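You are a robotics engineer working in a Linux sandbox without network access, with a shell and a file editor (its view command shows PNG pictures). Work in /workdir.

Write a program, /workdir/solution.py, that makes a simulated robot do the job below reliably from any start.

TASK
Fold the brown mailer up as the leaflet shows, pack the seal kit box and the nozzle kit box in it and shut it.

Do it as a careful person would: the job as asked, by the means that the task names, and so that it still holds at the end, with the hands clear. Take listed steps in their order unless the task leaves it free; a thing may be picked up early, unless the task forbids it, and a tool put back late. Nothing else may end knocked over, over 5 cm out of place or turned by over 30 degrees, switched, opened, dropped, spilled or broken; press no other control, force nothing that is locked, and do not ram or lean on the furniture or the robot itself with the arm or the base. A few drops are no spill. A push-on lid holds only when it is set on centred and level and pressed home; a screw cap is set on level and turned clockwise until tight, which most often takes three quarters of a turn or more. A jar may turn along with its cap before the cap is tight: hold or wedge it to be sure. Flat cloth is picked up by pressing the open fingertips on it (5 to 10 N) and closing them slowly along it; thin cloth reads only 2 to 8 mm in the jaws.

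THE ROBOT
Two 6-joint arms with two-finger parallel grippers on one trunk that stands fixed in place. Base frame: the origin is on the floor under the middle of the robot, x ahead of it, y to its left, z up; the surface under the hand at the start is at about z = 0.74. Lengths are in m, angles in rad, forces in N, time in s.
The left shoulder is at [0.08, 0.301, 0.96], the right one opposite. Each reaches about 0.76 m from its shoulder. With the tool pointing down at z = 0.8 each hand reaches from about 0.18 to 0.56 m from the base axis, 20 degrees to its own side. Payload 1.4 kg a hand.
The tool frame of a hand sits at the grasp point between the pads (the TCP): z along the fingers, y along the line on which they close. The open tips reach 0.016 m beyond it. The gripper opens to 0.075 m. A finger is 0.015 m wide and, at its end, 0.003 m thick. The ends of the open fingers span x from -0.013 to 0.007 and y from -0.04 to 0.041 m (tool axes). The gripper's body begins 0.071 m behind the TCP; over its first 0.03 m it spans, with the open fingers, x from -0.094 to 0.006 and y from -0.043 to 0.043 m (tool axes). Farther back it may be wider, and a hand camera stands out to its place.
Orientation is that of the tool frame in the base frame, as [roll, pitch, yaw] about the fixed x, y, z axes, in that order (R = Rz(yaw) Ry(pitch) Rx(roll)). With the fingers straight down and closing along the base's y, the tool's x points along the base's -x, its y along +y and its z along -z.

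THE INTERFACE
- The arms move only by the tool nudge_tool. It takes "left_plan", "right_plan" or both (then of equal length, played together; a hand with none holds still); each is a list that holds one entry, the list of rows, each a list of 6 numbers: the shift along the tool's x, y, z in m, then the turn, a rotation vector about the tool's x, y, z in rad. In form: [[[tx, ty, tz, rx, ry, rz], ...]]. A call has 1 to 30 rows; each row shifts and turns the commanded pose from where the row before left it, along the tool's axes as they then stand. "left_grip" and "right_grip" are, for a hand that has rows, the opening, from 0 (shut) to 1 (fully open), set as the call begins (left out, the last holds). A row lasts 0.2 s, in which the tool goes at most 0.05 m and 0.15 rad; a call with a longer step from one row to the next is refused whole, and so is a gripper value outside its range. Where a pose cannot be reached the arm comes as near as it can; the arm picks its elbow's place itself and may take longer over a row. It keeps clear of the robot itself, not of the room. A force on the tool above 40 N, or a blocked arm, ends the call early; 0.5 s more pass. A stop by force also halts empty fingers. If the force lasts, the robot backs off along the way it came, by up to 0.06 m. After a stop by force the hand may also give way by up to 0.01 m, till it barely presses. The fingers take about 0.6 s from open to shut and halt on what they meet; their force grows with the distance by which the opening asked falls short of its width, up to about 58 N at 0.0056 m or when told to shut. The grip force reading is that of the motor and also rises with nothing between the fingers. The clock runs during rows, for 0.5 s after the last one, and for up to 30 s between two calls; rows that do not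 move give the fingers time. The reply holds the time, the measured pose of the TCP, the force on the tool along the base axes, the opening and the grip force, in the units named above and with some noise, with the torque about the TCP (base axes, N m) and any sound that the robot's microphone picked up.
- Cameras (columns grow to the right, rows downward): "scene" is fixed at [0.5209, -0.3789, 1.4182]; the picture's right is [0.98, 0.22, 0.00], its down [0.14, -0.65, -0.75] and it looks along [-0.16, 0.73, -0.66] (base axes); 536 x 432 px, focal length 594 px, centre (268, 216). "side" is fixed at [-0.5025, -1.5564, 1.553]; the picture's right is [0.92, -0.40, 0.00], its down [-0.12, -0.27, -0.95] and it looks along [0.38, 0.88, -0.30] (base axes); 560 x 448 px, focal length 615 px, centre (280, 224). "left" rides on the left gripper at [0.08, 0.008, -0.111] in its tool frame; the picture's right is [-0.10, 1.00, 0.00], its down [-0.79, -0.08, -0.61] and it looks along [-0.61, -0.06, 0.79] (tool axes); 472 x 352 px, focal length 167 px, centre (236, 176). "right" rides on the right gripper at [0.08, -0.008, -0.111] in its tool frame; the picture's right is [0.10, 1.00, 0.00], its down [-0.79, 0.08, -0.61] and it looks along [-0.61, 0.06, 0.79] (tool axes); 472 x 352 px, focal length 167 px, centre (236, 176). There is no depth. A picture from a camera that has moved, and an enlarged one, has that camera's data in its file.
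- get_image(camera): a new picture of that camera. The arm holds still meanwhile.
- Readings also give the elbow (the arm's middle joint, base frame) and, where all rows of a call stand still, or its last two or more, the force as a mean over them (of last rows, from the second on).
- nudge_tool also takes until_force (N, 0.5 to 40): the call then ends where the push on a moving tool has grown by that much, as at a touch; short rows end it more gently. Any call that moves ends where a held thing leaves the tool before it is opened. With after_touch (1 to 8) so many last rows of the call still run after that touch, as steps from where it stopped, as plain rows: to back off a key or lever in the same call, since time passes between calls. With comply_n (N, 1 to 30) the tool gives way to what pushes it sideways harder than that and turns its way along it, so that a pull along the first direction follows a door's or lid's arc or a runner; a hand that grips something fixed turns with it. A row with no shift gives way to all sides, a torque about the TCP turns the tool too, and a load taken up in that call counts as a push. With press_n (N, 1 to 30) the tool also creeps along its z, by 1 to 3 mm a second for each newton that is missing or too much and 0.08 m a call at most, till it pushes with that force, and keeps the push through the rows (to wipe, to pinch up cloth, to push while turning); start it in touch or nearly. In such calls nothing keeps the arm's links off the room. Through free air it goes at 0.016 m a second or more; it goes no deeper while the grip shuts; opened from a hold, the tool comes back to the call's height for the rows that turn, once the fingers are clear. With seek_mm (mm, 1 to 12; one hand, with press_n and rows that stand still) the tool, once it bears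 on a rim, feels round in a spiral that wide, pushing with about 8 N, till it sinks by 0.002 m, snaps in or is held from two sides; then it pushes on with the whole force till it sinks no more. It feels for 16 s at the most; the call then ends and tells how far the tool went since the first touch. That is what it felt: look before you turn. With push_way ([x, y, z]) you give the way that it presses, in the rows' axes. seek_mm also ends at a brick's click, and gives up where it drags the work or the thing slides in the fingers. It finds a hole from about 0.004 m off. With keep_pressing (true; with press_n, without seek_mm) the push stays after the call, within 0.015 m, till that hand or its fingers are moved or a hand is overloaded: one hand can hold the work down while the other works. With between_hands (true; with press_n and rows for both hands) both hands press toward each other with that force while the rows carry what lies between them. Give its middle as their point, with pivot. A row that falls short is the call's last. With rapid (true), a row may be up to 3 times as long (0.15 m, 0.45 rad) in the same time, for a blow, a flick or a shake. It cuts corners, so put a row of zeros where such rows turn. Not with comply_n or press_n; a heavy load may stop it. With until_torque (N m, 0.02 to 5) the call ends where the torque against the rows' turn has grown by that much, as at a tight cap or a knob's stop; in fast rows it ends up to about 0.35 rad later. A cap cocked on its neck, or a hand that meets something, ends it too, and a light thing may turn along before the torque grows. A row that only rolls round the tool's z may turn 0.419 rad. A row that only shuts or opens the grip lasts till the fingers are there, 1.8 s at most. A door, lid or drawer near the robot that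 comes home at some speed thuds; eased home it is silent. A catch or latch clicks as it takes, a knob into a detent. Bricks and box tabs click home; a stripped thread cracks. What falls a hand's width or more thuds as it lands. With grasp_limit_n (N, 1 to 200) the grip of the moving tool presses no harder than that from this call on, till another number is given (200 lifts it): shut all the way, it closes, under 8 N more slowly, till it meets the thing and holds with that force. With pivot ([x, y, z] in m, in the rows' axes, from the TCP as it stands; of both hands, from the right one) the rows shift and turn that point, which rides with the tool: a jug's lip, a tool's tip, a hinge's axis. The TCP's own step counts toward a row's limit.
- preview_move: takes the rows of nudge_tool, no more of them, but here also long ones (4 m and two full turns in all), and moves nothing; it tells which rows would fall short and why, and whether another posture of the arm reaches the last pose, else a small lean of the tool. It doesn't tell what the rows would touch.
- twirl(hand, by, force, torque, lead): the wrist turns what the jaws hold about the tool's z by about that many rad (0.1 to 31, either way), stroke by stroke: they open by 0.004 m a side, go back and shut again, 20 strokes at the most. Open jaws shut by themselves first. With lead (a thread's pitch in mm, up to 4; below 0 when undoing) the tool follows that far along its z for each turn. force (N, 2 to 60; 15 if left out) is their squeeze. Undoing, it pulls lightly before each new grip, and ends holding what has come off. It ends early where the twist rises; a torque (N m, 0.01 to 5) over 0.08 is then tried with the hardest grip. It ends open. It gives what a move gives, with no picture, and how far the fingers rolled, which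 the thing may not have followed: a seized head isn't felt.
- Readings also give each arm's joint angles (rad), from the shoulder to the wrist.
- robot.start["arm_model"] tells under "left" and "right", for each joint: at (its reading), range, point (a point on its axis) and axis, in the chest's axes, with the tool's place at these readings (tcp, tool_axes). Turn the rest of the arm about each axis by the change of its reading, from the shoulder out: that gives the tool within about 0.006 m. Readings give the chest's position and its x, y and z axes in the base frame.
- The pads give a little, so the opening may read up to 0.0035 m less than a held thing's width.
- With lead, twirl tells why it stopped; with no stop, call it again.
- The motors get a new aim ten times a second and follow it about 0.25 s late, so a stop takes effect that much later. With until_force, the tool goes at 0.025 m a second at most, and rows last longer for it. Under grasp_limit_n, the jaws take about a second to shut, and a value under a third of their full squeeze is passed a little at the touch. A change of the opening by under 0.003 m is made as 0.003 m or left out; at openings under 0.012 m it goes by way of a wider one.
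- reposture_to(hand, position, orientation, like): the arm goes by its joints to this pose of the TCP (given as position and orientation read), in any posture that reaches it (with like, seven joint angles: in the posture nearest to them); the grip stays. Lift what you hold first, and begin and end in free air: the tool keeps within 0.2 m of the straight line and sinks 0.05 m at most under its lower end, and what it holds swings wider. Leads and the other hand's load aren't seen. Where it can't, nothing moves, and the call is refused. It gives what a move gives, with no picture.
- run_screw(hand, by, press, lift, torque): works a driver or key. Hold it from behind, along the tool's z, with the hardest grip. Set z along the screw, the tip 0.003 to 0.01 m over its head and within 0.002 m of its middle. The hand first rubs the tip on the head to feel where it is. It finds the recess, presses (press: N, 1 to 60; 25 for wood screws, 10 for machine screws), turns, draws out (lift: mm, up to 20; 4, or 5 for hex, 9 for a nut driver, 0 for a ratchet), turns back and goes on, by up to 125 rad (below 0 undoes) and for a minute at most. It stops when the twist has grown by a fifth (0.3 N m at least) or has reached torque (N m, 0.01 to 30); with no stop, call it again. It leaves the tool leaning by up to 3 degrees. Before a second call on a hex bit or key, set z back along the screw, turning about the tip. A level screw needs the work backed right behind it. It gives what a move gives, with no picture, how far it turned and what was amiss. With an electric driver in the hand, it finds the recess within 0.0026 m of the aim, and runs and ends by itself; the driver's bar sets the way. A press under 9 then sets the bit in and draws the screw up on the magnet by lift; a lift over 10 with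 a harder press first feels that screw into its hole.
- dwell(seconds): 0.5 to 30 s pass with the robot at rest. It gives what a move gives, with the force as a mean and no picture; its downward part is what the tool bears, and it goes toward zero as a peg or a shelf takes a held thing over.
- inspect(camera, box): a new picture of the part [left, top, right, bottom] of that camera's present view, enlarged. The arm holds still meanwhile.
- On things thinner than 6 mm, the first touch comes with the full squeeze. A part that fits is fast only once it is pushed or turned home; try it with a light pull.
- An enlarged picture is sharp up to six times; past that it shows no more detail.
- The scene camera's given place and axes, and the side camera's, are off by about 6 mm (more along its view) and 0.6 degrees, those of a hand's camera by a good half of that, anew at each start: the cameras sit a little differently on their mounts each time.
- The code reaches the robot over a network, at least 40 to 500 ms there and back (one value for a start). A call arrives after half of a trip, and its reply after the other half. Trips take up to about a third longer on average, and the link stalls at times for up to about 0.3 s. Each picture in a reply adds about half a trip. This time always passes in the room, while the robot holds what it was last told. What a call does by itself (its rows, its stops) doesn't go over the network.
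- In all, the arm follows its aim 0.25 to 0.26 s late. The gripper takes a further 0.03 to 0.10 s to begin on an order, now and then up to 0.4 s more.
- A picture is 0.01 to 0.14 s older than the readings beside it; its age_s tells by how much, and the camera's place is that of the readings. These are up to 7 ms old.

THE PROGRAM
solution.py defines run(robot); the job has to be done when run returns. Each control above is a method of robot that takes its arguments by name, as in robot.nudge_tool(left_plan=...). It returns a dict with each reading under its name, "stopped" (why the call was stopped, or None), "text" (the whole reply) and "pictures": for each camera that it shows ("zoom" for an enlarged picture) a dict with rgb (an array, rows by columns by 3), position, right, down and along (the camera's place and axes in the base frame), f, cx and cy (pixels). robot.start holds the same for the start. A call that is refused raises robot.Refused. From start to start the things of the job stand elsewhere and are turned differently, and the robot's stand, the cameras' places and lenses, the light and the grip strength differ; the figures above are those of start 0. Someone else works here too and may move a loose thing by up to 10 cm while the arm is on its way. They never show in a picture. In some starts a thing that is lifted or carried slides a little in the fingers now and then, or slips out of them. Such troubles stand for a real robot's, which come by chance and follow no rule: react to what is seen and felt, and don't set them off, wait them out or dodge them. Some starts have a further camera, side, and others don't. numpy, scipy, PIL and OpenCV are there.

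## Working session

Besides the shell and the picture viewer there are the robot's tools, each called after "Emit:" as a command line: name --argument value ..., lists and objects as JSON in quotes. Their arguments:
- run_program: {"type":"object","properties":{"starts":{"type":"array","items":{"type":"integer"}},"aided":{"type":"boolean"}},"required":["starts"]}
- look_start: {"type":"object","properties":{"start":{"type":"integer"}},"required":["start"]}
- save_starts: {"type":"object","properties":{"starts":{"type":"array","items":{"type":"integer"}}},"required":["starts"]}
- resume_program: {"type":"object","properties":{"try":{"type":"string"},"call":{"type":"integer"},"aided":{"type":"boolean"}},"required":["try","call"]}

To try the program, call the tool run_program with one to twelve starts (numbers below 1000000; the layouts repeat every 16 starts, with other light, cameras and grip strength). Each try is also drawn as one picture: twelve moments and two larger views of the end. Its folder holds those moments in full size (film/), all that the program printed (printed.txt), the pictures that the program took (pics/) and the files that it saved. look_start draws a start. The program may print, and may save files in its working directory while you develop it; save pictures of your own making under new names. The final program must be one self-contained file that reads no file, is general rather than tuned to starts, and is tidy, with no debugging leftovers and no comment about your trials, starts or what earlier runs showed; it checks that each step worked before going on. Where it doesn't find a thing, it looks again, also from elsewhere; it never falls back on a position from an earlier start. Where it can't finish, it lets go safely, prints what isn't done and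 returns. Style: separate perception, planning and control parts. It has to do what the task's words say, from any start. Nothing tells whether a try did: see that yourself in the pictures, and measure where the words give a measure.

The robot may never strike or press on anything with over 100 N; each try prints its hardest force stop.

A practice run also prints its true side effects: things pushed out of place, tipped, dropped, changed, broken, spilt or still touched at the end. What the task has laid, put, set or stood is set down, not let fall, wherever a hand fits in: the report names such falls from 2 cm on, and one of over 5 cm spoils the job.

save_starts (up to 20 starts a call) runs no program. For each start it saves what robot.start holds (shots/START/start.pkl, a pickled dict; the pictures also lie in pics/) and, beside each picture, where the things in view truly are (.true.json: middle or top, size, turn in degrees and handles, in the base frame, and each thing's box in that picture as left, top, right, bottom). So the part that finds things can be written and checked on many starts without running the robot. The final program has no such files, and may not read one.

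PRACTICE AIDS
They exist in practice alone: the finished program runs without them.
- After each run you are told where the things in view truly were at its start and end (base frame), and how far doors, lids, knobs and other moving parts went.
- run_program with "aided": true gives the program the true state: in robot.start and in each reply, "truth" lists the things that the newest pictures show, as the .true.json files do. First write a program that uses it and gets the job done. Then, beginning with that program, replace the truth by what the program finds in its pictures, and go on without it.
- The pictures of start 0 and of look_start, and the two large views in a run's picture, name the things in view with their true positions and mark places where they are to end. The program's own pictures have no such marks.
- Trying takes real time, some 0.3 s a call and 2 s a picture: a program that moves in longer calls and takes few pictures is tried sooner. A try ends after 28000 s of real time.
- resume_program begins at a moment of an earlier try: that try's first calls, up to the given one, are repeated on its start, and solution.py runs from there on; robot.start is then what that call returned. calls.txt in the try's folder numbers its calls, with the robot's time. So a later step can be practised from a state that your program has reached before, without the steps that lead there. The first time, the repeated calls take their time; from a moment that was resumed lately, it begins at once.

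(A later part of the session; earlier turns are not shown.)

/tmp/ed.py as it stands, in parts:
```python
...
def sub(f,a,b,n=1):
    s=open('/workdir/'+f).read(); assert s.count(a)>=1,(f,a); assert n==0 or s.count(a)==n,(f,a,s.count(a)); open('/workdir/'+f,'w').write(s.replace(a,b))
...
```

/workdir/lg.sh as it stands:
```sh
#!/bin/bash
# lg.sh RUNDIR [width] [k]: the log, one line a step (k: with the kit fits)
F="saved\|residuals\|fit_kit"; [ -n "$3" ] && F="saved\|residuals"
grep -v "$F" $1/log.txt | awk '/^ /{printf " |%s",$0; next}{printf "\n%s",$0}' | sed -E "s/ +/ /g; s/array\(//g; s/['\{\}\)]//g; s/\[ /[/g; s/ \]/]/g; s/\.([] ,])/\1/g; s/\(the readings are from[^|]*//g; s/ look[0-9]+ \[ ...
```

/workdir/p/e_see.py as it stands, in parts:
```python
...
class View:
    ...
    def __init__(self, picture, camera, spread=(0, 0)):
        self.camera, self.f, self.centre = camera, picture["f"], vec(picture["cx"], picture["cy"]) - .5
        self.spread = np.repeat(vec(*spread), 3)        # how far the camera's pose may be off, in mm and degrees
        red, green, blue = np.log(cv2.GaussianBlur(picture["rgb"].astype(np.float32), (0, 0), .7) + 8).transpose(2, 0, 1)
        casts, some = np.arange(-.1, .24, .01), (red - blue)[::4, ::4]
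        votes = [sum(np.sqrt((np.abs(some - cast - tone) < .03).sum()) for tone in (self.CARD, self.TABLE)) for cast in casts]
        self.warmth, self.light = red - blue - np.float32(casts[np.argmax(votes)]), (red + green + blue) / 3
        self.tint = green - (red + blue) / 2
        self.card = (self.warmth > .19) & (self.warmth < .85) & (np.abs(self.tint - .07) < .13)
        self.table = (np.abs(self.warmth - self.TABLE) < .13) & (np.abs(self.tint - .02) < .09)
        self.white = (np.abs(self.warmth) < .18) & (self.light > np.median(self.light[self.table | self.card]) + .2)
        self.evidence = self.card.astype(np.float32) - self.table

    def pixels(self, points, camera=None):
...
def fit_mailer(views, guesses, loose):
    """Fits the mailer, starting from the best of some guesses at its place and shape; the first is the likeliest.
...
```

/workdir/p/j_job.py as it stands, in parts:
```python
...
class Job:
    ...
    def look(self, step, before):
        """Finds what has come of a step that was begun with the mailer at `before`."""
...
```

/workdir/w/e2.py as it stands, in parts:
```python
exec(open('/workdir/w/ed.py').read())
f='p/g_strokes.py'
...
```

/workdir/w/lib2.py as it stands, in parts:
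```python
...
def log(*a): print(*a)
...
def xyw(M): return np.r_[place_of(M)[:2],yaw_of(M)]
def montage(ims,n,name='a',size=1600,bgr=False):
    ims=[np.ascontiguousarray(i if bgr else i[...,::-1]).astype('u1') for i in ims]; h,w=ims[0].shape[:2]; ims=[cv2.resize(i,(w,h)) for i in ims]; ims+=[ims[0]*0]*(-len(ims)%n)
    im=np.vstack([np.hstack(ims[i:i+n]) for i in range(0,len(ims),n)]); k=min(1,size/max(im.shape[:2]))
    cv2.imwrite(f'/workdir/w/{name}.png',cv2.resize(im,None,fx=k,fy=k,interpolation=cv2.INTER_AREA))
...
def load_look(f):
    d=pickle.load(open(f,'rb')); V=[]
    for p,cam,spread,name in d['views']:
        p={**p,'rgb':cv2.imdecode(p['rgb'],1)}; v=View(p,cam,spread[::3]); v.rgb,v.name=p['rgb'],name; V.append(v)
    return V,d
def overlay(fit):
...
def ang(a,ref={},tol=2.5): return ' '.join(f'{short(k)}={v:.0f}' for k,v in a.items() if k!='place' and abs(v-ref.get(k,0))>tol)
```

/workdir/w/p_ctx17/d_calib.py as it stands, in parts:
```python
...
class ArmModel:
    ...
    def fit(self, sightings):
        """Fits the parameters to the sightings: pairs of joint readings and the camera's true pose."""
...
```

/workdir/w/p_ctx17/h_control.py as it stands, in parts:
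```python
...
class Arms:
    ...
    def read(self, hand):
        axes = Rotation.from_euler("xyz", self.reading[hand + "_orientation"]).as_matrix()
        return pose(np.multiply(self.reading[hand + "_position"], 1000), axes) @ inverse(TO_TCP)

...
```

```bash
cd /workdir; grep -n "look[0-9]* \[235\]" runs/091_start69/log.txt | cut -c1-200; sed -n '/^def overlay/,$p' w/lib2.py; sed -n '/^class CardFit/,/^def search_mailer/p' p/e_see.py
```

```text
57:   look14 [235] t=450 ag=0.92/648 dM=[0.2 0.3 0.1] front=35 lfe=-8 ERR [-0.9  0.   0.2] lfe+4
def overlay(fit):
    ims=[]; k=0
    for v,e in zip(fit.views,fit.all_edges):
        im=v.rgb.copy(); met=fit.met[k:k+len(e.which)]; k+=len(e.which)
        px=v.pixels(RIMS.placed(fit.poses(fit.values),e.which,e.lift),fit.cameras(fit.values)[len(ims)])
        for u,m,oc,s in zip(px,met,e.on_card,e.shown):
            if np.abs(u).max()<2000: cv2.circle(im,tuple(np.rint(u*8).astype(int)),8,((0,255,255) if oc else (0,255,0)) if m else ((255,0,255) if oc else (255,0,0)) if s else (90,90,90),-1,shift=3)
        ims.append(im)
    return ims
def ang(a,ref={},tol=2.5): return ' '.join(f'{short(k)}={v:.0f}' for k,v in a.items() if k!='place' and abs(v-ref.get(k,0))>tol)
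class CardFit:
    """Fits the mailer to pictures. The values are x, y, yaw, the crease angles, and six for the error of each camera."""
    SHAPE = 3 + len(CREASES)

    def __init__(self, views, mailer, angles, place_spread=(0, 0), angle_spreads=None):
        self.views = views
        self.expected = np.r_[place_of(mailer)[:2], yaw_of(mailer), [angles.get(name, 0) for name in CREASES], np.zeros(6 * len(views))]
        self.spreads = np.r_[np.repeat(place_spread, (2, 1)), [(angle_spreads or {}).get(name, 0) for name in CREASES],
                             np.ravel([view.spread for view in views])]
        self.values = self.expected.copy()

    @property
    def mailer(self):
        return on_table(*self.values[:3])

    @property
    def angles(self):
        return dict(zip(CREASES, self.values[3:]))

    @staticmethod
    def poses(values):
        return on_table(*values[:3]) @ np.array(list(panel_poses(dict(zip(CREASES, values[3:]))).values()))

    def cameras(self, values):
        return [nudged(view.camera, change) for view, change in zip(self.views, values[self.SHAPE:].reshape(-1, 6))]

    def overlap(self, values):
        """The area of the mailer's outline that shows as card, less that which shows as table (mm^2 a picture)."""
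        solids = apply(self.poses(values), OUTLINES)
        return np.mean([view.covered(view.evidence, solids, camera) for view, camera in zip(self.views, self.cameras(values))])

    def likeness(self, values):
        """The overlap, with credit for the contours that run over other card where the pictures have an edge."""
        poses = self.poses(values)
        all_edges = [self.edges(view, camera, poses, 2) for view, camera in zip(self.views, self.cameras(values))]
        return self.overlap(values) + 14 * np.mean([(edges.found - .35)[edges.on_card & edges.shown].sum() for edges in all_edges])

    def scan(self, index, candidates, score):
        trials = np.tile(self.values, (len(candidates), 1))
        trials[:, index] = candidates
        self.values = max(trials, key=score)

    def edges(self, view, camera, poses, reach):
        """Looks across each contour for its edge in the picture, up to `reach` pixels to either side."""
        which, lift, across, on_card = RIMS.contours(poses, place_of(camera))
        points = RIMS.placed(poses, which, lift)
        pixels = view.pixels(points, camera)
        normals = view.pixels(points + across, camera) - pixels
        scale, normals = np.linalg.norm(normals, axis=1), unit(normals)
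        offsets = np.arange(-reach - 2.5, reach + 2.6, .5)
        lines = pixels[:, None] + offsets[:, None] * normals[:, None]
        warmth, light, card = (view.sample(image, lines) for image in (view.warmth, view.light, view.card))
        step = np.nan_to_num(np.where(on_card[:, None], 2 * np.abs(light[:, :-4] - light[:, 4:]), warmth[:, :-4] - warmth[:, 4:]))
        proper = (card[:, :-10] > .5) & np.where(on_card[:, None], card[:, 10:] > .5, card[:, 10:] < .5)
        strength = np.where(proper, step[:, 3:-3], 0)
        best = (np.minimum(strength, .3) + .3 * strength) * np.exp(-.5 * (offsets[5:-5] / reach) ** 2)
        near = best.argmax(1)[:, None] + np.arange(1, 6)
        weights = np.maximum(np.take_along_axis(step, near, 1), 1e-4) ** 2
        shift = (weights * offsets[near + 2]).sum(1) / weights.sum(1)
        found = np.take_along_axis(strength, near[:, :1] - 1, 1)[:, 0] > .13
        return Edges(which, lift, normals, pixels + shift[:, None] * normals, scale, on_card, found, np.abs(view.sample(view.evidence, pixels[:, None] - 3 * normals[:, None], 0))[:, 0] > .5)

    def misses(self, values, all_edges):
        poses = self.poses(values)
        return np.concatenate([((view.pixels(RIMS.placed(poses, edges.which, edges.lift), camera) - edges.pixels) * edges.normals).sum(1)
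                               for view, camera, edges in zip(self.views, self.cameras(values), all_edges)])

    def refine(self, reaches):
        """Draws the contours onto the edges, looking less far for them each time."""
        free = np.flatnonzero(self.spreads)
        for reach in reaches:
            poses = self.poses(self.values)
            all_edges = [self.edges(view, camera, poses, reach) for view, camera in zip(self.views, self.cameras(self.values))]
            scale, on_card, found, shown = (np.concatenate([getattr(edges, name) for edges in all_edges]) for name in ("scale", "on_card", "found", "shown"))
            misses = self.misses(self.values, all_edges)
            slopes = np.array([self.misses(self.values + .02 * step, all_edges) - misses for step in np.eye(len(self.values))[free]]).T / .02
            change, noise = np.zeros(len(free)), np.hypot(.5, np.where(on_card, 1.5, .4) * scale)
            for _ in range(5):
                weights = found / (noise ** 2 + (misses + slopes @ change) ** 2 / max(1, reach / 5) ** 2) / 4
                information = (slopes.T * weights) @ slopes + np.diag(self.spreads[free] ** -2)
                change = -np.linalg.solve(information, (slopes.T * weights) @ misses + (self.values - self.expected)[free] / self.spreads[free] ** 2)
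            self.values[free] += change
        self.doubts = np.zeros_like(self.values)
        self.doubts[free] = np.sqrt(np.diag(np.linalg.inv(information)))
        met = found & (np.abs(misses + slopes @ change) < 3 * noise)
        self.count, self.agreement = (met & ~on_card).sum(), (met & ~on_card).sum() / max(((shown | met) & ~on_card).sum(), 1)
        self.all_edges, self.met = all_edges, met
        return self


@dataclass
class Edges:
    which: np.ndarray
    lift: np.ndarray
    normals: np.ndarray
    pixels: np.ndarray
    scale: np.ndarray
    on_card: np.ndarray
    found: np.ndarray
    shown: np.ndarray


def locked(angles):
    """The creases that rolled side walls hold square."""
    sums = {side: sum(angles[f"{side} {name}"] for name in ("outer", "top", "inner")) for side in SIDES}
    rolled = [side for side in SIDES if angles[side + " outer"] > 80 and sums[side] > 255]
    return [name for name in CREASES if "wing" not in name and name.split()[0] in rolled + ["front", "back"] * (len(rolled) // 2)]


def unlocked(angles):
    return [name for name in CREASES if name not in locked(angles)]


def fit_mailer(views, guesses, loose):
    """Fits the mailer, starting from the best of some guesses at its place and shape; the first is the likeliest.

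    The creases named in `loose` may have any angle.
    """
    loose, fast = [name for name in loose if "top" not in name], locked(guesses[0][1])
    spreads = {name: 25 if name in loose else 0 if name in fast else 6 if name in ("front", "back") else 3 for name in CREASES}
    starts = [CardFit(views, mailer, angles, (20, 5), spreads) for mailer, angles in guesses]
    fit, shapes = max(starts, key=lambda fit: fit.overlap(fit.values) + 300 * (fit is starts[0])), slice(3, CardFit.SHAPE)

    def likely(values):
        return fit.likeness(values) - 60 * np.minimum(np.abs(values - starts[0].expected)[shapes] / 25, 2).sum()

    for span in (1, .35):
        for index, most in zip((0, 1, 2, 0, 1), (24, 24, 6, 12, 12)):
            fit.scan(index, fit.values[index] + most * span * np.linspace(-1, 1, 9), fit.overlap)
        if span == 1:
            fit.scan(shapes, np.unique([start.expected[shapes] for start in starts], axis=0), likely)
        for name in loose:
            index = 3 + CREASES.index(name)
            trials = np.r_[fit.values[index], np.arange(-10, 131, 7) if span == 1 else fit.values[index] + np.arange(-9, 10, 3)]
            fit.scan(index, np.minimum(trials, 92 if name == "lid" else 140), likely)
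    fit.expected = fit.values.copy()
    fit.refine((10, 7, 5, 4, 3, 3))
    if fit.angles["lid"] < 70:
        return fit
    shut = CardFit(views, fit.mailer, fit.angles | SHUT, (3, 1)).refine((4, 3, 3))
    return fit if fit.overlap(fit.values) > shut.overlap(shut.values) + 50 else shut        # unless card stands out of it


def search_mailer(views, angles, near):
```

```bash
cd /workdir; cat > w/lk.py <<'E'
exec(open('/workdir/w/lib2.py').read())
ims=[]
for f in sys.argv[1:]:
    V,d=load_look(f); fit=fit_mailer(V,d['guesses'],d['loose']); print(f,d.get('step'),d['loose'],xyw(fit.mailer),round(fit.agreement,2),fit.count,ang(fit.angles),'| first guess',ang(d['guesses'][0][1])); ims+=overlay(fit)
montage(ims,3,size=1500)
E
python3 w/lk.py runs/091_start69/look14.pkl
```

```text
runs/091_start69/look14.pkl creasing the front wall ['front'] [ 344.37 -143.62 -138.55] 0.92 648 front=35 back=81 lid=6 lfe=-8 | first guess front=88 back=82 lid=6
```

View /workdir/w/a.png

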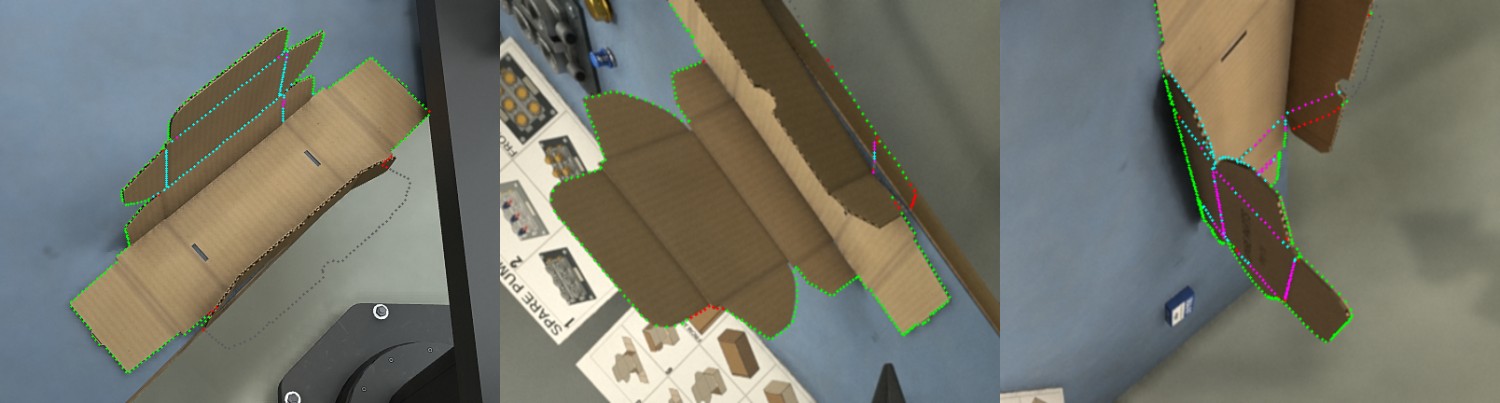

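```bash
cd /workdir; cat > w/col.py <<'E'
exec(open('/workdir/w/lib2.py').read())
ims=[]
for f in ['091_start69/look14','091_start66/look06','091_start68/look30','087_start63/look16','091_start75/look12','091_start64/look20']:
    try: V,d=load_look(f'runs/{f}.pkl')
    except Exception as e: print(e); continue
    for v in V:
        ref=np.median(v.light[v.table|v.card]); g=np.median(v.tint[v.table])-.02
        room=(np.abs(v.warmth-.08)<.13)&(v.tint-g>.045)&(v.light>ref-.6)
        im=v.rgb.copy(); im[room]=im[room]//2+(120,0,120); im[v.card]=im[v.card]//2+(0,100,0); ims.append(im)
        print(f,v.name,round(ref,2),round(g,3),end=' | ')
montage(ims,6,size=1900)
E
python3 w/col.py
```

```text
091_start69/look14 scene 4.92 -0.007 | 091_start69/look14 left 4.53 0.004 | 091_start69/look14 right 4.83 -0.008 | 091_start66/look06 scene 4.91 0.005 | 091_start66/look06 left 4.69 0.024 | 091_start66/look06 right 4.88 0.0 | 091_start68/look30 scene 4.93 0.001 | 091_start68/look30 left 4.74 0.015 | 091_start68/look30 right 4.83 0.001 | 087_start63/look16 scene 4.83 0.02 | 091_start75/look12 scene 4.79 -0.004 | 091_start64/look20 scene 4.73 0.008 | 091_start64/look20 left 4.62 0.003 | 091_start64/look20 right 4.8 0.003 | 
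```

View /workdir/w/a.png

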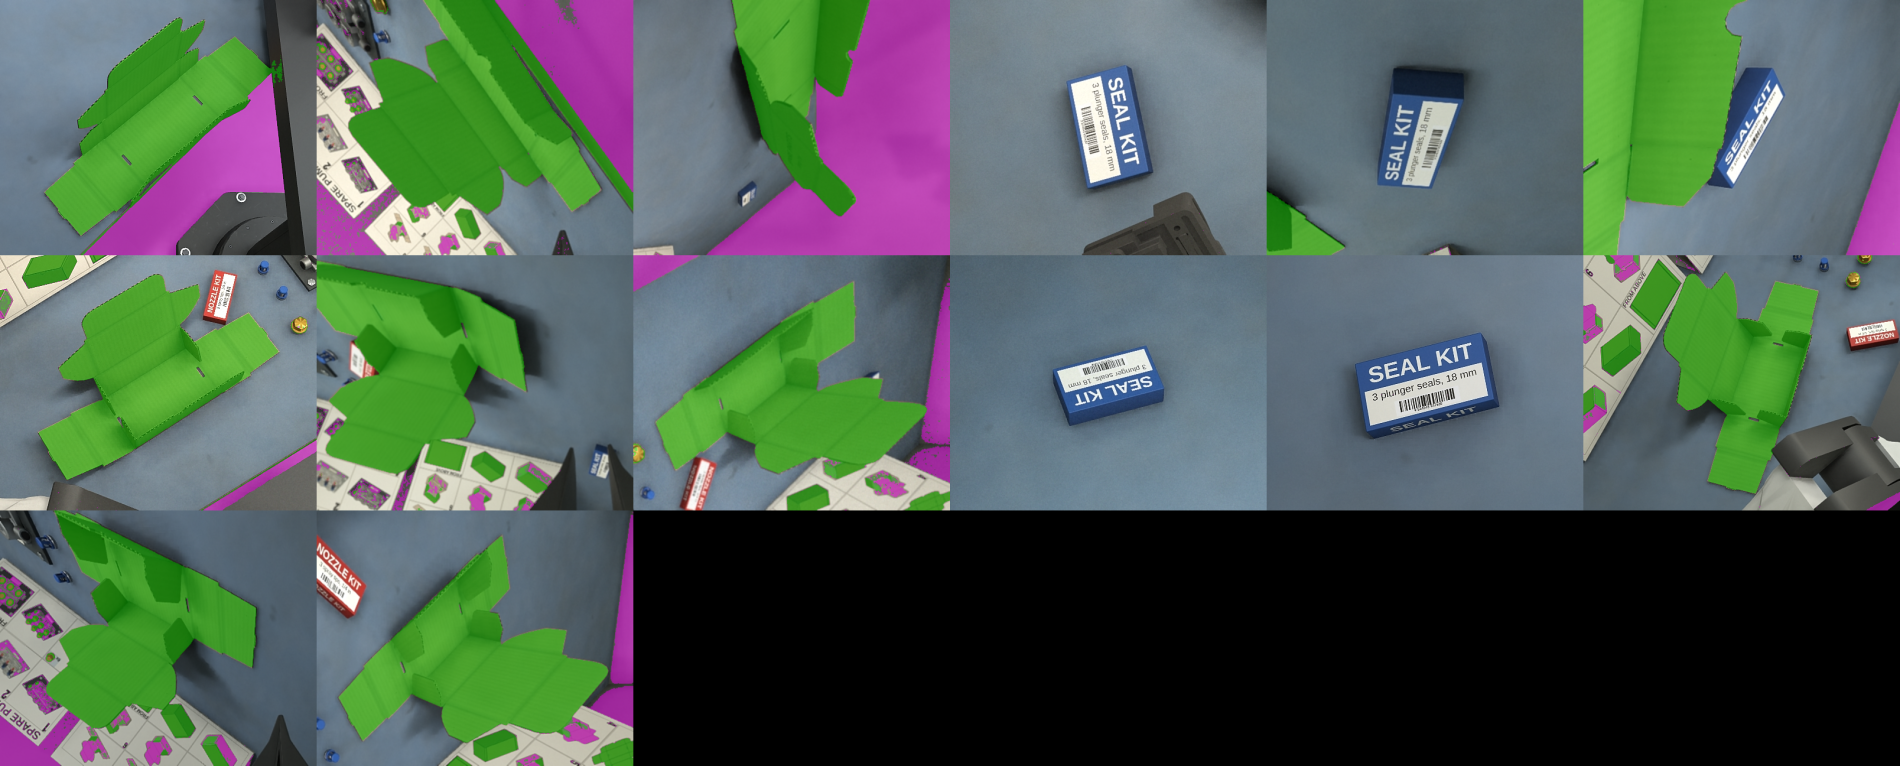

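```bash
cd /workdir; python3 - <<'E'
exec(open('/workdir/w/ed.py').read())
sub('p/e_see.py','''        self.white = (np.abs(self.warmth) < .18) & (self.light > np.median(self.light[self.table | self.card]) + .2)
        self.evidence = self.card.astype(np.float32) - self.table
''','''        brighter = self.light - np.median(self.light[self.table | self.card])
        self.white = (np.abs(self.warmth) < .18) & (brighter > .2)
        floor = (np.abs(self.warmth - .07) < .12) & (self.tint > .05) & (brighter > -.6)
        self.evidence = self.card.astype(np.float32) - (self.table | floor)
''')
E
cat > w/lk2.py <<'E'
exec(open('/workdir/w/lib2.py').read())
for r in sys.argv[1:]:
    L={int(m[0]):m[1] for m in re.findall(r'look(\d+) \[\d+\] t=\d+ (.*)',open(f'runs/{r}/log.txt').read())}
    for k,line in L.items():
        V,d=load_look(f'runs/{r}/look{k:02d}.pkl'); fit=fit_mailer(V,d['guesses'],d['loose'])
        for v in V: v.evidence=v.card.astype('f4')-v.table
        old=fit_mailer(V,d['guesses'],d['loose'])
        if ang(fit.angles,old.angles,4) or abs(fit.agreement-old.agreement)>.03: print(r,k,f'ag {old.agreement:.2f}->{fit.agreement:.2f}',ang(old.angles,fit.angles,4),'->',ang(fit.angles,old.angles,4),flush=True)
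E
export OMP_NUM_THREADS=1 OPENBLAS_NUM_THREADS=1; (python3 w/lk2.py 091_start69 091_start66 > /tmp/a.txt &  python3 w/lk2.py 087_start63 091_start64 > /tmp/b.txt; wait); cat /tmp/a.txt /tmp/b.txt;  ./lg.sh runs/091_start73 900 | grep -A30 "STEP raising the left side" | cut -c1-900 | head -12
```

```text
091_start69 14 ag 0.92->0.93 front=35 lfe=-8 rfe=0 -> front=87 lfe=-12 rfe=-10
091_start69 16 ag 0.92->0.91 front=37 rfe=1 -> front=71 rfe=-12
091_start69 18 ag 0.90->0.87 front=38 rfe=1 -> front=71 rfe=-12
091_start69 20 ag 0.90->0.87 front=41 rfe=1 -> front=71 rfe=-12
091_start69 22 ag 0.89->0.85 front=43 lfe=-7 rfe=1 -> front=69 lfe=-11 rfe=-12
091_start69 24 ag 0.87->0.86 front=50 lfe=-3 rfe=0 -> front=69 lfe=-11 rfe=-12
091_start69 25 ag 0.86->0.86 front=50 lfe=-2 rfe=0 -> front=69 lfe=-11 rfe=-12
091_start69 27 ag 0.86->0.85 front=50 lfe=-1 rfe=0 -> front=86 lfe=-11 rfe=-10
091_start69 28 ag 0.87->0.85 front=50 lfe=-1 rfe=0 -> front=86 lfe=-11 rfe=-10
091_start69 30 ag 0.89->0.91 front=52 lfe=1 rfe=-0 -> front=70 lfe=-11 rfe=-12
091_start69 32 ag 0.92->0.95 front=61 lfe=-4 rfe=-4 -> front=70 lfe=-12 rfe=-12
087_start63 15 ag 0.88->0.91 front=38 lfe=0 rfe=-1 -> front=87 lfe=-10 rfe=-11
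087_start63 17 ag 0.89->0.88 front=45 lfe=1 rfe=-0 -> front=71 lfe=-12 rfe=-8
087_start63 19 ag 0.87->0.89 front=53 lfe=1 rfe=1 -> front=71 lfe=-12 rfe=-7
087_start63 20 ag 0.88->0.89 front=53 lfe=1 rfe=1 -> front=71 lfe=-12 rfe=-7
087_start63 22 ag 0.93->0.88 front=43 lfe=2 rfe=2 -> front=89 lfe=-13 rfe=-13
087_start63 24 ag 0.94->0.85 front=43 lfe=3 -> front=89 lfe=-14
087_start63 26 ag 0.89->0.85  -> 
091_start64 7 ag 0.93->0.97 tuck=6 -> tuck=-5
STEP raising the left side wall left 0.3 x=-28.0 flip=-1.0 pitch=-15.0 | [401] part L err[0.1 0.9 0.9] w2.9 | [402] part L err[-1.2 0.6 2.6] w2.9 | @411 ag=0.98/927 dM=[0.9 1.6 -0.1] front=88 lo=24 
STEP raising the right side wall right 0.1 x=-28.0 flip=1.0 pitch=0.0 | [422] part R err[1 -0.3 0.4] w2.9 | [423] part R err[0.2 -0.4 2.1] w2.9 | @431 ag=0.97/925 dM=[-0.5 2.7 0.1] ro=22 
STEP standing the back wall upright left 0.2 x=-119.0 flip=-1.0 pitch=-45.0 | [440] upright L err[0.5 -0.9 3.6] w2.2 | @448 ag=0.96/881 dM=[0.6 2.5 0.6] back=88 
STEP rolling in the left side wall left 7.0 y=-12.0 flip=-1.0 pitch=-25.0 steep=1.0 | [470] 55 lead [-0.3 -10.4] L err[7.2 1.9 12.3] w74.9 R err[1.2 -0.2 0.2] w2.9 | [474] 120 lead [-7.4 -10.6] L err[0.9 9.8 10.2] w50.8 R err[1.7 -0.1 0.2] w2.9 | [477] 160 lead [-10.4 -13] L err[1.6 11.4 13.2] w29.2 R err[1.7 -0.1 0.2] w2.9 | ! 479 stopped in row 2 (left hand: the held thing left the tool; the commanded pose is now the measured one | [482] pinched L err[2.1 8.6 12] w8.6 R err[2.2 0.1 -0] w2.5 | [487] again L err[-0.6 -2.8 -4] w8.6 R err[2.1 0.2 -0] w2.5 | [493] rolled 0 clicks 0 roll [-0.6 0.2 -0.3] L err[-0.9 -3.3 -2.5] w8.6 | [494] rolled 3 clicks 0 roll [-0.6 3.2 -0.5] L err[-1.1 -3 -2.6] w9.4 | [495] rolled 7 clicks 0 roll [-0.8 6.3 0.4] L err[1.1 -2.8 -2.6] w11.2 | ! 496 heard: click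 | [496] rolled 11 clicks 1 roll [-0.9 10.1 0.2] L err[2.9 -2.5 -2.5] w14.4 | [497] unrolled L err[-2
STEP locking the left side wall left 0.1 at=[-2.6 -2.3 0] | [522] pressed L err[1.6 -2.9 -4.9] w0.0 | @530 ag=0.95/815 dM=[-0.4 0.2 -0.1] | places 4600 718 tried 9 rough 5.2 best 6.37 rolling in the right side wall
MOVE [410.1 -67.3 -75.2] [420 -40 -80]
STEP moving the mailer right 0.1 x=-28.0 flip=1.0 pitch=0.0 | [540] part R err[3.2 -1 4.4] w2.9 | [541] part R err[3.1 1 4.2] w2.9 | @549 ag=0.95/763 dM=[-2.1 5.8 -0.1] front=91 | places 4600 701 tried 6 rough 6.52 best 7.58 rolling in the right side wall
MOVE [425.4 -36.9 -80.1] [420 -40 -80] | places 4600 701 tried 6 rough 6.52 best 7.58 rolling in the right side wall
MOVE [425.4 -36.9 -80.1] [420 -40 -80] | places 4600 701 tried 6 rough 6.52 best 7.58 rolling in the right side wall
MOVE [425.4 -36.9 -80.1] [420 -40 -80] | places 4600 701 tried 6 rough 6.52 best 7.58 rolling in the right side wall
MOVE [425.4 -36.9 -80.1] [420 -40 -80] | places 4600 701 tried 6 rough 6.52 best 7.58 rolling in the right side wall
MOVE [425.4 -36.9 -80.1] [420 -40 -80] | places 4600 701 tried 6 rough 6.52 best 7.58 rolling in the right side wall
```

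```bash
cd /workdir; sed -n '/^class Lead/,/^class Roll/p' p/g_strokes.py; grep -n "look[0-9]* \[4[13]3\]" runs/091_start68/log.txt | cut -c1-60
```

```text
class Lead(Step):
    """One hand takes the mailer by its raised front wall and leads it through places, given in its present frame."""
    places: np.ndarray
    name = "moving the mailer"

    def states(self):
        return [{**self.angles, "place": place} for place in self.places]

    def strokes(self):
        notes = dict(zip(("x", "flip", "pitch"), grid((-50, -28, 28, 50), (1, -1), (-30, -15, 0, 15, 30))))
        states = [{**state, "front": np.clip(state["front"], 80, 90)} for state in self.states()]
        states = [self.angles] * 2 + states + [{**states[-1], "front": 90 if "front" in locked(self.angles) else UPRIGHT}] * 2
        tools = np.stack([panel_poses(state)["front"] @ edge_grasps(notes, 24 - LID_Y, -1) for state in states], 1)
        tools[:, [0, -1]] = tools[:, [0, -1]] @ pose(-40 * Z)
        return Strokes(tools, 26, states, (notes["pitch"] / 35) ** 2 + (notes["x"] / 100) ** 2, held=("front",), notes=notes)

    def outcome(self):
        return {"front": 87}


class Shove(Lead):
    """While no wall stands, the fingertips press on the floor panel and slide the blank along without turning it."""

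    def strokes(self):
        states = self.states()
        states = states[:1] + states + states[-1:]
        strokes = pins([(x, 35, BOARD, abs(x) / 100) for x in (0, -50, 50)], states)
        strokes.tools = np.array([state["place"] for state in states]) @ strokes.tools
        strokes.tools[:, [0, -1]] = pose(20 * Z) @ strokes.tools[:, [0, -1]]
        return strokes

    def outcome(self):
        return {}


@dataclass
class Rock(Lead):
    """The mailer is tipped onto one side, which bends that side's crease against the table, so a finger fits under it."""
    side: str
    places: np.ndarray = field(init=False)
    TILTS = np.array([0, 1, 2, 3, 4, 3, 2, 1, 0]) * 13.5

    def __post_init__(self):
        edge = vec(SIDES[self.side] * OUTER_X, 0, 0)
        self.name = f"raising the {self.side} side wall"
        self.places = pose(edge + np.outer(np.minimum(self.TILTS / 5, 3), Z)) @ turn(Y, SIDES[self.side] * self.TILTS) @ pose(-edge)

    def states(self):
        return [{**state, self.side + " outer": max(tilt, state[self.side + " outer"])} for state, tilt in zip(super().states(), self.TILTS)]

    def outcome(self):
        return {"front": 87, self.side + " outer": 15}

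    def done(self, scene):
        return scene.angles[self.side + " outer"] > 8


# ======================================================================================
# Planning: the strokes that fold the card
# ======================================================================================

def sprung_back(bend):
    """The angle at which a crease comes to rest after being held at this one."""
    return .65 * max(bend - 12, 0)


@dataclass
class Roll(Step):
108:   look30 [413] t=984 ag=0.96/820 dM=[ 0.8  3.3 -0.5] fr
115:   look32 [433] t=1016 ag=0.67/538 dM=[34.7  6.   1.8] b
```

```bash
cd /workdir && wc -l p/* && cat p/j_job.py
```

```text
   176 p/a_base.py
   130 p/b_arm.py
    93 p/c_mailer.py
    64 p/d_calib.py
   422 p/e_see.py
   478 p/f_plan.py
   757 p/g_strokes.py
   231 p/h_control.py
   321 p/i_hands.py
   275 p/j_job.py
  2947 total
# ======================================================================================
# The job
# ======================================================================================

def stages(kits):
    """The steps in their order, in groups that can be made without moving the mailer."""
    seal, nozzle = kits
    ears = [Ear(name + " ear") for name in ("left back", "right back", "right front", "left front")]
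    return [[Roll("front", WALL_HEIGHT, (-60, -40, 40, 60))],
            [Roll("tuck", TUCK_END - TUCK_Y, (-35, 0, 35)), Hoist(), Crease("front"), Crease("back")],
            ears + [Rock("left"), Rock("right"), Stand(), Wrap("left"), Seat("left"), Wrap("right"), Seat("right")],
            [Drag(seal)], [Pack(seal, 0)], [Drag(nozzle)], [Pack(nozzle, seal.size[2])],
            [Wing("left wing"), Wing("right wing")], [Tuck(), Shut()]]


class Job:
    ATTEMPTS = 9

    def __init__(self, robot):
        self.arms = Arms(robot)
        self.eyes, self.kits = Eyes(self.arms), kit_boxes()
        self.scene = Scene(None, dict.fromkeys(CREASES, 0.0), None)
        self.hands = Hands(self.arms, self.eyes, self.scene)
        self.to_do = [step.name for stage in stages(self.kits) for step in stage]

    def sight(self, hand):
        """Looks at the flat blank to learn where a hand truly is. Gives the view, if it served."""
        model = self.arms.models[hand]
        view = self.eyes.view(hand, self.scene.points(), (15, 4) if len(model.sightings) < 3 else (8, 1.5))
        if not locate_camera(view, self.scene.mailer):
            log('  sight', hand, 'failed', locate_camera.fit.count, locate_camera.fit.agreement)  #D
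            return []
        self.arms.calibrate(hand, model.sightings + [(self.arms.joints(hand), view.camera)])
        return [view]

    def find_blank(self):
        """Finds the flat blank from where the cameras are, and makes a first, wary map of the table."""
        arms, eyes, scene = self.arms, self.eyes, self.scene
        views = {name: eyes.view(name, None, (15, 4) if name in HANDS else (10, 1.5)) for name in ("scene",) + HANDS}
        blank, score = find_blank([views["scene"]])
        if score < .6:
            blank, score = find_blank(views.values())
        located = [name for name, view in views.items() if locate_camera(view, blank)]
        eyes.scene_camera = views["scene"].camera
        for hand in HANDS:
            arms.calibrate(hand, [(arms.joints(hand), views[hand].camera)] if hand in located else [])
        rough = Ground.around(*bare_table(views.values(), blank, [], Ground.CELL))
        under_arms = np.any([Ground.within(np.vstack(arms.points(hand)), 40) for hand in HANDS], 0)
        scene.mailer, scene.bare = blank, Ground(np.clip(rough.heights, 35, np.where(under_arms, 110, 300)), rough.table)
        log('blank', xyw(blank), score, located)  #D
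        return bool(located)

    def calibrate(self):
        """Looks at the blank from all round with each hand. Gives the views if they agree with each other."""
        arms, eyes, scene, views = self.arms, self.eyes, self.scene, []
        for hand in HANDS:
            self.hands.park(OTHER[hand])
            for number, tool in enumerate(survey_poses(hand, arms.models[hand].mount, self.hands.router(hand), scene.mailer, 7)):
                try:
                    arms.travel(hand, tool, FULL_OPENING, scene)
                except Trouble:
                    continue
                views += self.sight(hand) + ([eyes.view(hand)] if number % 3 == 2 else [])
        self.hands.park_both()
        close, last = eyes.view("scene", scene.points(), (10, 1.5)), self.sight("left") + self.sight("right")
        log('residuals', *[model.misfits for model in arms.models.values()], len(last))  #D
        steady = all(len(model.misfits) > 5 and np.median(model.misfits) < 2.5 for model in arms.models.values())
        if not (steady and last and locate_camera(close, scene.mailer)):
            return None
        eyes.scene_camera = close.camera
        return views + self.views()

    def survey(self):
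        """Finds the flat blank, calibrates the cameras and the arms on it, finds the kit boxes and maps the table."""
        arms, eyes, scene = self.arms, self.eyes, self.scene
        for _ in range(4):
            views = self.find_blank() and self.calibrate()
            if views:
                break
            self.hands.park_both()
        else:
            raise Trouble("the flat mailer is not in sight")
        change = frame_error(arms.models)
        eyes.scene_camera, scene.mailer = change @ eyes.scene_camera, change @ scene.mailer
        for view in views:
            view.camera = change @ view.camera
        for hand, model in arms.models.items():
            arms.calibrate(hand, [(q, change @ camera) for q, camera in model.sightings])
        for hand in HANDS:
            scene.bare = Ground.around(*bare_table(views, scene.mailer, [], Ground.CELL))
            with suppress(Trouble):
                views += self.views_round(hand, on_table(300, scene.mailer[1, 3] - MIRROR[hand] * 400, 180), 4)
        self.hands.park_both()
        for kit in self.kits:
            self.find_kit(kit, views)
        dump(views, blank=scene.mailer, kits=[kit.place for kit in self.kits])  #D
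        scene.bare, scene.kits = Ground.around(*bare_table(views, scene.mailer, self.kits, Ground.CELL)), list(self.kits)

    def views(self, points=None):
        return [self.eyes.view(name, points) for name in ("scene",) + HANDS]

    def close_views(self, kit, place):
        points = apply(place, kit.corners * 1.4)
        return [self.eyes.view(name, points) for name in self.eyes.facing(points)]

    def spot(self, kit, place, views=None):
        """Looks closely for a kit box near this pose. Tells whether it is there."""
        views = views or self.close_views(kit, place)
        found = fit_kit(kit, views, place)
        dump(views, kit=kit.name, place=place, found=found)  #D
        kit.place = kit.place if found is None else found
        return found is not None

    def views_round(self, hand, place, count):
        """Pictures of the table round a place, from one pose of a hand after another."""
        self.hands.park(OTHER[hand])
        for tool in survey_poses(hand, self.arms.models[hand].mount, self.hands.router(hand), place, count):
            self.arms.travel(hand, tool, FULL_OPENING, self.scene)
            yield self.eyes.view(hand)

    def find_kit(self, kit, views):
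        """Finds a kit box on the table, in these pictures or else from elsewhere."""
        def found(views):
            return any(self.spot(kit, place) for place in kit_candidates(kit, views))

        if found(views):
            return
        place = self.scene.mailer if kit.place is None else kit.place
        for hand in sorted(HANDS, key=lambda hand: np.linalg.norm(SHOULDER[hand] - place_of(place))):
            with suppress(Trouble):
                if any(found([view, self.eyes.view("scene")]) for view in self.views_round(hand, place, 3)):
                    return
        raise Trouble(f"the {kit.name} is not in sight")

    def find_mailer(self, guesses, loose, slope):
        """Finds how the mailer lies and how far its creases are bent, near these guesses or else farther off and from elsewhere."""
        scene = self.scene
        for attempt, slope in enumerate((slope, slope, 48, 27, 40)):
            self.hands.park_both(slope)
            views = self.views(np.vstack([apply(mailer, card_points(angles)) for mailer, angles in guesses[:2]]))
            fit, shapes = fit_mailer(views, guesses, loose), [angles for _, angles in guesses]
            report(self, views, guesses, loose, fit)  #D
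            if fit.agreement > (.78 if attempt else .88) and fit.count > 120:
                scene.mailer, scene.angles = fit.mailer, fit.angles | dict.fromkeys(locked(fit.angles), 90.0)
                return
            if fit.agreement < .6:
                views = self.views()
                fits = [fit_mailer(views, [(place, angles) for angles in shapes], loose) for place in search_mailer(views, shapes[0], scene.mailer)]
                fit = max(fits, key=lambda fit: fit.agreement)
            scene.mailer, guesses = fit.mailer, [(fit.mailer, angles) for angles in shapes + [fit.angles]]
            loose = [name for name in CREASES if name in loose or attempt and name in unlocked(fit.angles)]
        raise Trouble("the mailer is not in sight")

    def look(self, step, before):
        """Finds what has come of a step that was begun with the mailer at `before`."""
        scene, states = self.scene, [step.angles, *step.options[0].states, {**step.angles, **step.outcome()}]
        if isinstance(step, (Wrap, Seat)) and self.arms.clicks:
            heard = dict.fromkeys((step.side + " top", step.side + " inner"), 90.0)
            scene.angles, *states = (state | heard for state in (scene.angles, *states))
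        guesses = [(scene.mailer, scene.angles)] + [(before @ state.get("place", np.eye(4)), state) for state in states]
        self.find_mailer(guesses, [name for name in CREASES if np.ptp([state[name] for state in states]) > 10], step.SLOPE)
        if isinstance(step, (Drag, Pack)) and not self.spot(step.kit, step.kit.place):
            self.find_kit(step.kit, self.views())
        if isinstance(step, Pack) and step.kit.lies_in(scene.mailer):
            scene.kits.remove(step.kit)
        views = [self.eyes.view("scene")] if scene.kits else []
        for kit in scene.kits:
            if kit_gone(kit, views) and not self.spot(kit, kit.place):
                self.find_kit(kit, self.views())
                log('   kit moved', kit.name, xyw(kit.place))  #D

    def check(self, hand, kit=None):
        """With a hand poised, makes sure that the mailer, or else this kit box, is where it was when the step was planned."""
        scene = self.scene
        if kit:
            planned, views = kit.place, self.close_views(kit, kit.place)
            seen = self.spot(kit, planned, views)
            if max(np.divide(apart(planned, kit.place), (20, 15))) > 1 or not seen and kit_gone(kit, views):
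                raise Trouble(f"the {kit.name} has been moved")
            return
        views = [self.eyes.view(name, scene.points()) for name in ("scene", OTHER[hand])]
        fit = CardFit(views, scene.mailer, scene.angles, (20, 5)).refine((8, 5, 4, 3))
        if fit.agreement < .85 or carry_length(fit.mailer, scene.mailer) > 3: log('   check', fit.agreement, fit.count, xyw(inverse(scene.mailer) @ fit.mailer))  #D
        if carry_length(fit.mailer, scene.mailer) > 7 if fit.agreement > .6 else mailer_gone(scene.mailer, scene.angles, views):
            dump(views, guesses=[(scene.mailer, scene.angles)], loose=[])  #D
            raise Trouble("the mailer has been moved")

    def attempt(self, step, choice):
        """Makes a step and looks at what came of it. Tells whether it went as planned."""
        log('STEP', step.name, choice.hand, f'{choice.cost:.1f}', *[f'{k}={np.round(v, 1)}' for k, v in choice.notes.items() if np.ndim(v) < 2])  #D
        before = self.scene.mailer
        try:
            self.hands.make(step, choice, self.check)
            made = True
        except Trouble as trouble:
            print(f"{step.name}: {trouble}")
            log('TROUBLE', trouble); self.hands.note('trouble')  #D
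            self.hands.let_go()
            made = False
        self.scene.failures += [(hand, before @ strokes.tools[0, 0])
                                for hand, strokes in ((choice.hand, choice.stroke), (OTHER[choice.hand], choice.hold)) if strokes and not made]
        self.look(step, before)
        return made

    def move_mailer(self, goal):
        """Slides the mailer to a place, with a new grip as often as it takes."""
        scene = self.scene
        if goal is not scene.mailer: log('MOVE', xyw(scene.mailer), xyw(goal))  #D
        for _ in range(8):
            way = find_slide(scene, goal) if carry_length(scene.mailer, goal) > 14 else None
            if way is None:
                return
            leads = ((Lead if has_handle(scene) else Shove)(inverse(scene.mailer) @ way[:count], angles=dict(scene.angles)) for count in (15, 12, 9, 6, 4))
            lead, choice = next(((lead, choice) for lead in leads if (choice := lead.choose(scene)) and choice.cost < 4), (None, None))
            if not lead:
                raise Trouble("no arm can move the mailer")
            self.attempt(lead, choice)

    def make_room(self, steps, stay):
        """Moves the mailer to where as many as possible of these steps can be made."""
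        steps = in_turn(steps, dict(self.scene.angles))
        for count in sorted({len(steps), (len(steps) + 1) // 2, 1}, reverse=True):
            place = find_place(steps[:count], self.scene, stay)
            if place is not None:
                return self.move_mailer(place)
        raise Trouble("there is no room for it")

    def prepare(self, steps, placed, elsewhere):
        """The first of these steps, planned for the mailer as it is, and the way to make it. The mailer is moved as need be."""
        def plan():
            step = replace(steps[0], angles=dict(self.scene.angles))
            return step, step.choose(self.scene)

        step, choice = plan() if placed else (None, None)
        if choice and not elsewhere:
            return step, choice
        try:
            self.make_room(steps, stay=bool(choice) or not placed)
        except Trouble as trouble:
            print(f"{steps[0].name}: {trouble}")
            log('TROUBLE', trouble)  #D
            self.find_mailer([(self.scene.mailer, self.scene.angles)], unlocked(self.scene.angles), Step.SLOPE)
        return plan()

    def work(self, stage):
        """Makes each step of a stage, as often as it takes till it is seen to be done."""
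        scene, placed = self.scene, False
        for number, step in enumerate(stage):
            made, scene.failures, self.arms.effort = step.SHOWS, [], 1.0
            for attempt in itertools.count():
                if made and step.done(scene):
                    break
                if attempt == self.ATTEMPTS:
                    raise Trouble(f"{step.name} did not work")
                (step, choice), placed = self.prepare(stage[number:], placed, attempt % 3 == 2), True
                if choice:
                    made = self.attempt(step, choice) or step.SHOWS
            self.to_do.pop(0)
            self.passed(step)  #D


def run(robot):
    job = Job(robot)
    try:
        job.survey()
        for stage in stages(job.kits):
            job.work(stage)
        print("The mailer is folded, packed and shut.")
    except Exception as trouble:
        print(f"Stopped: {trouble}. Not done: {', '.join(job.to_do)}.")
        with suppress(Exception):
            job.hands.let_go()
            job.hands.park_both()
```

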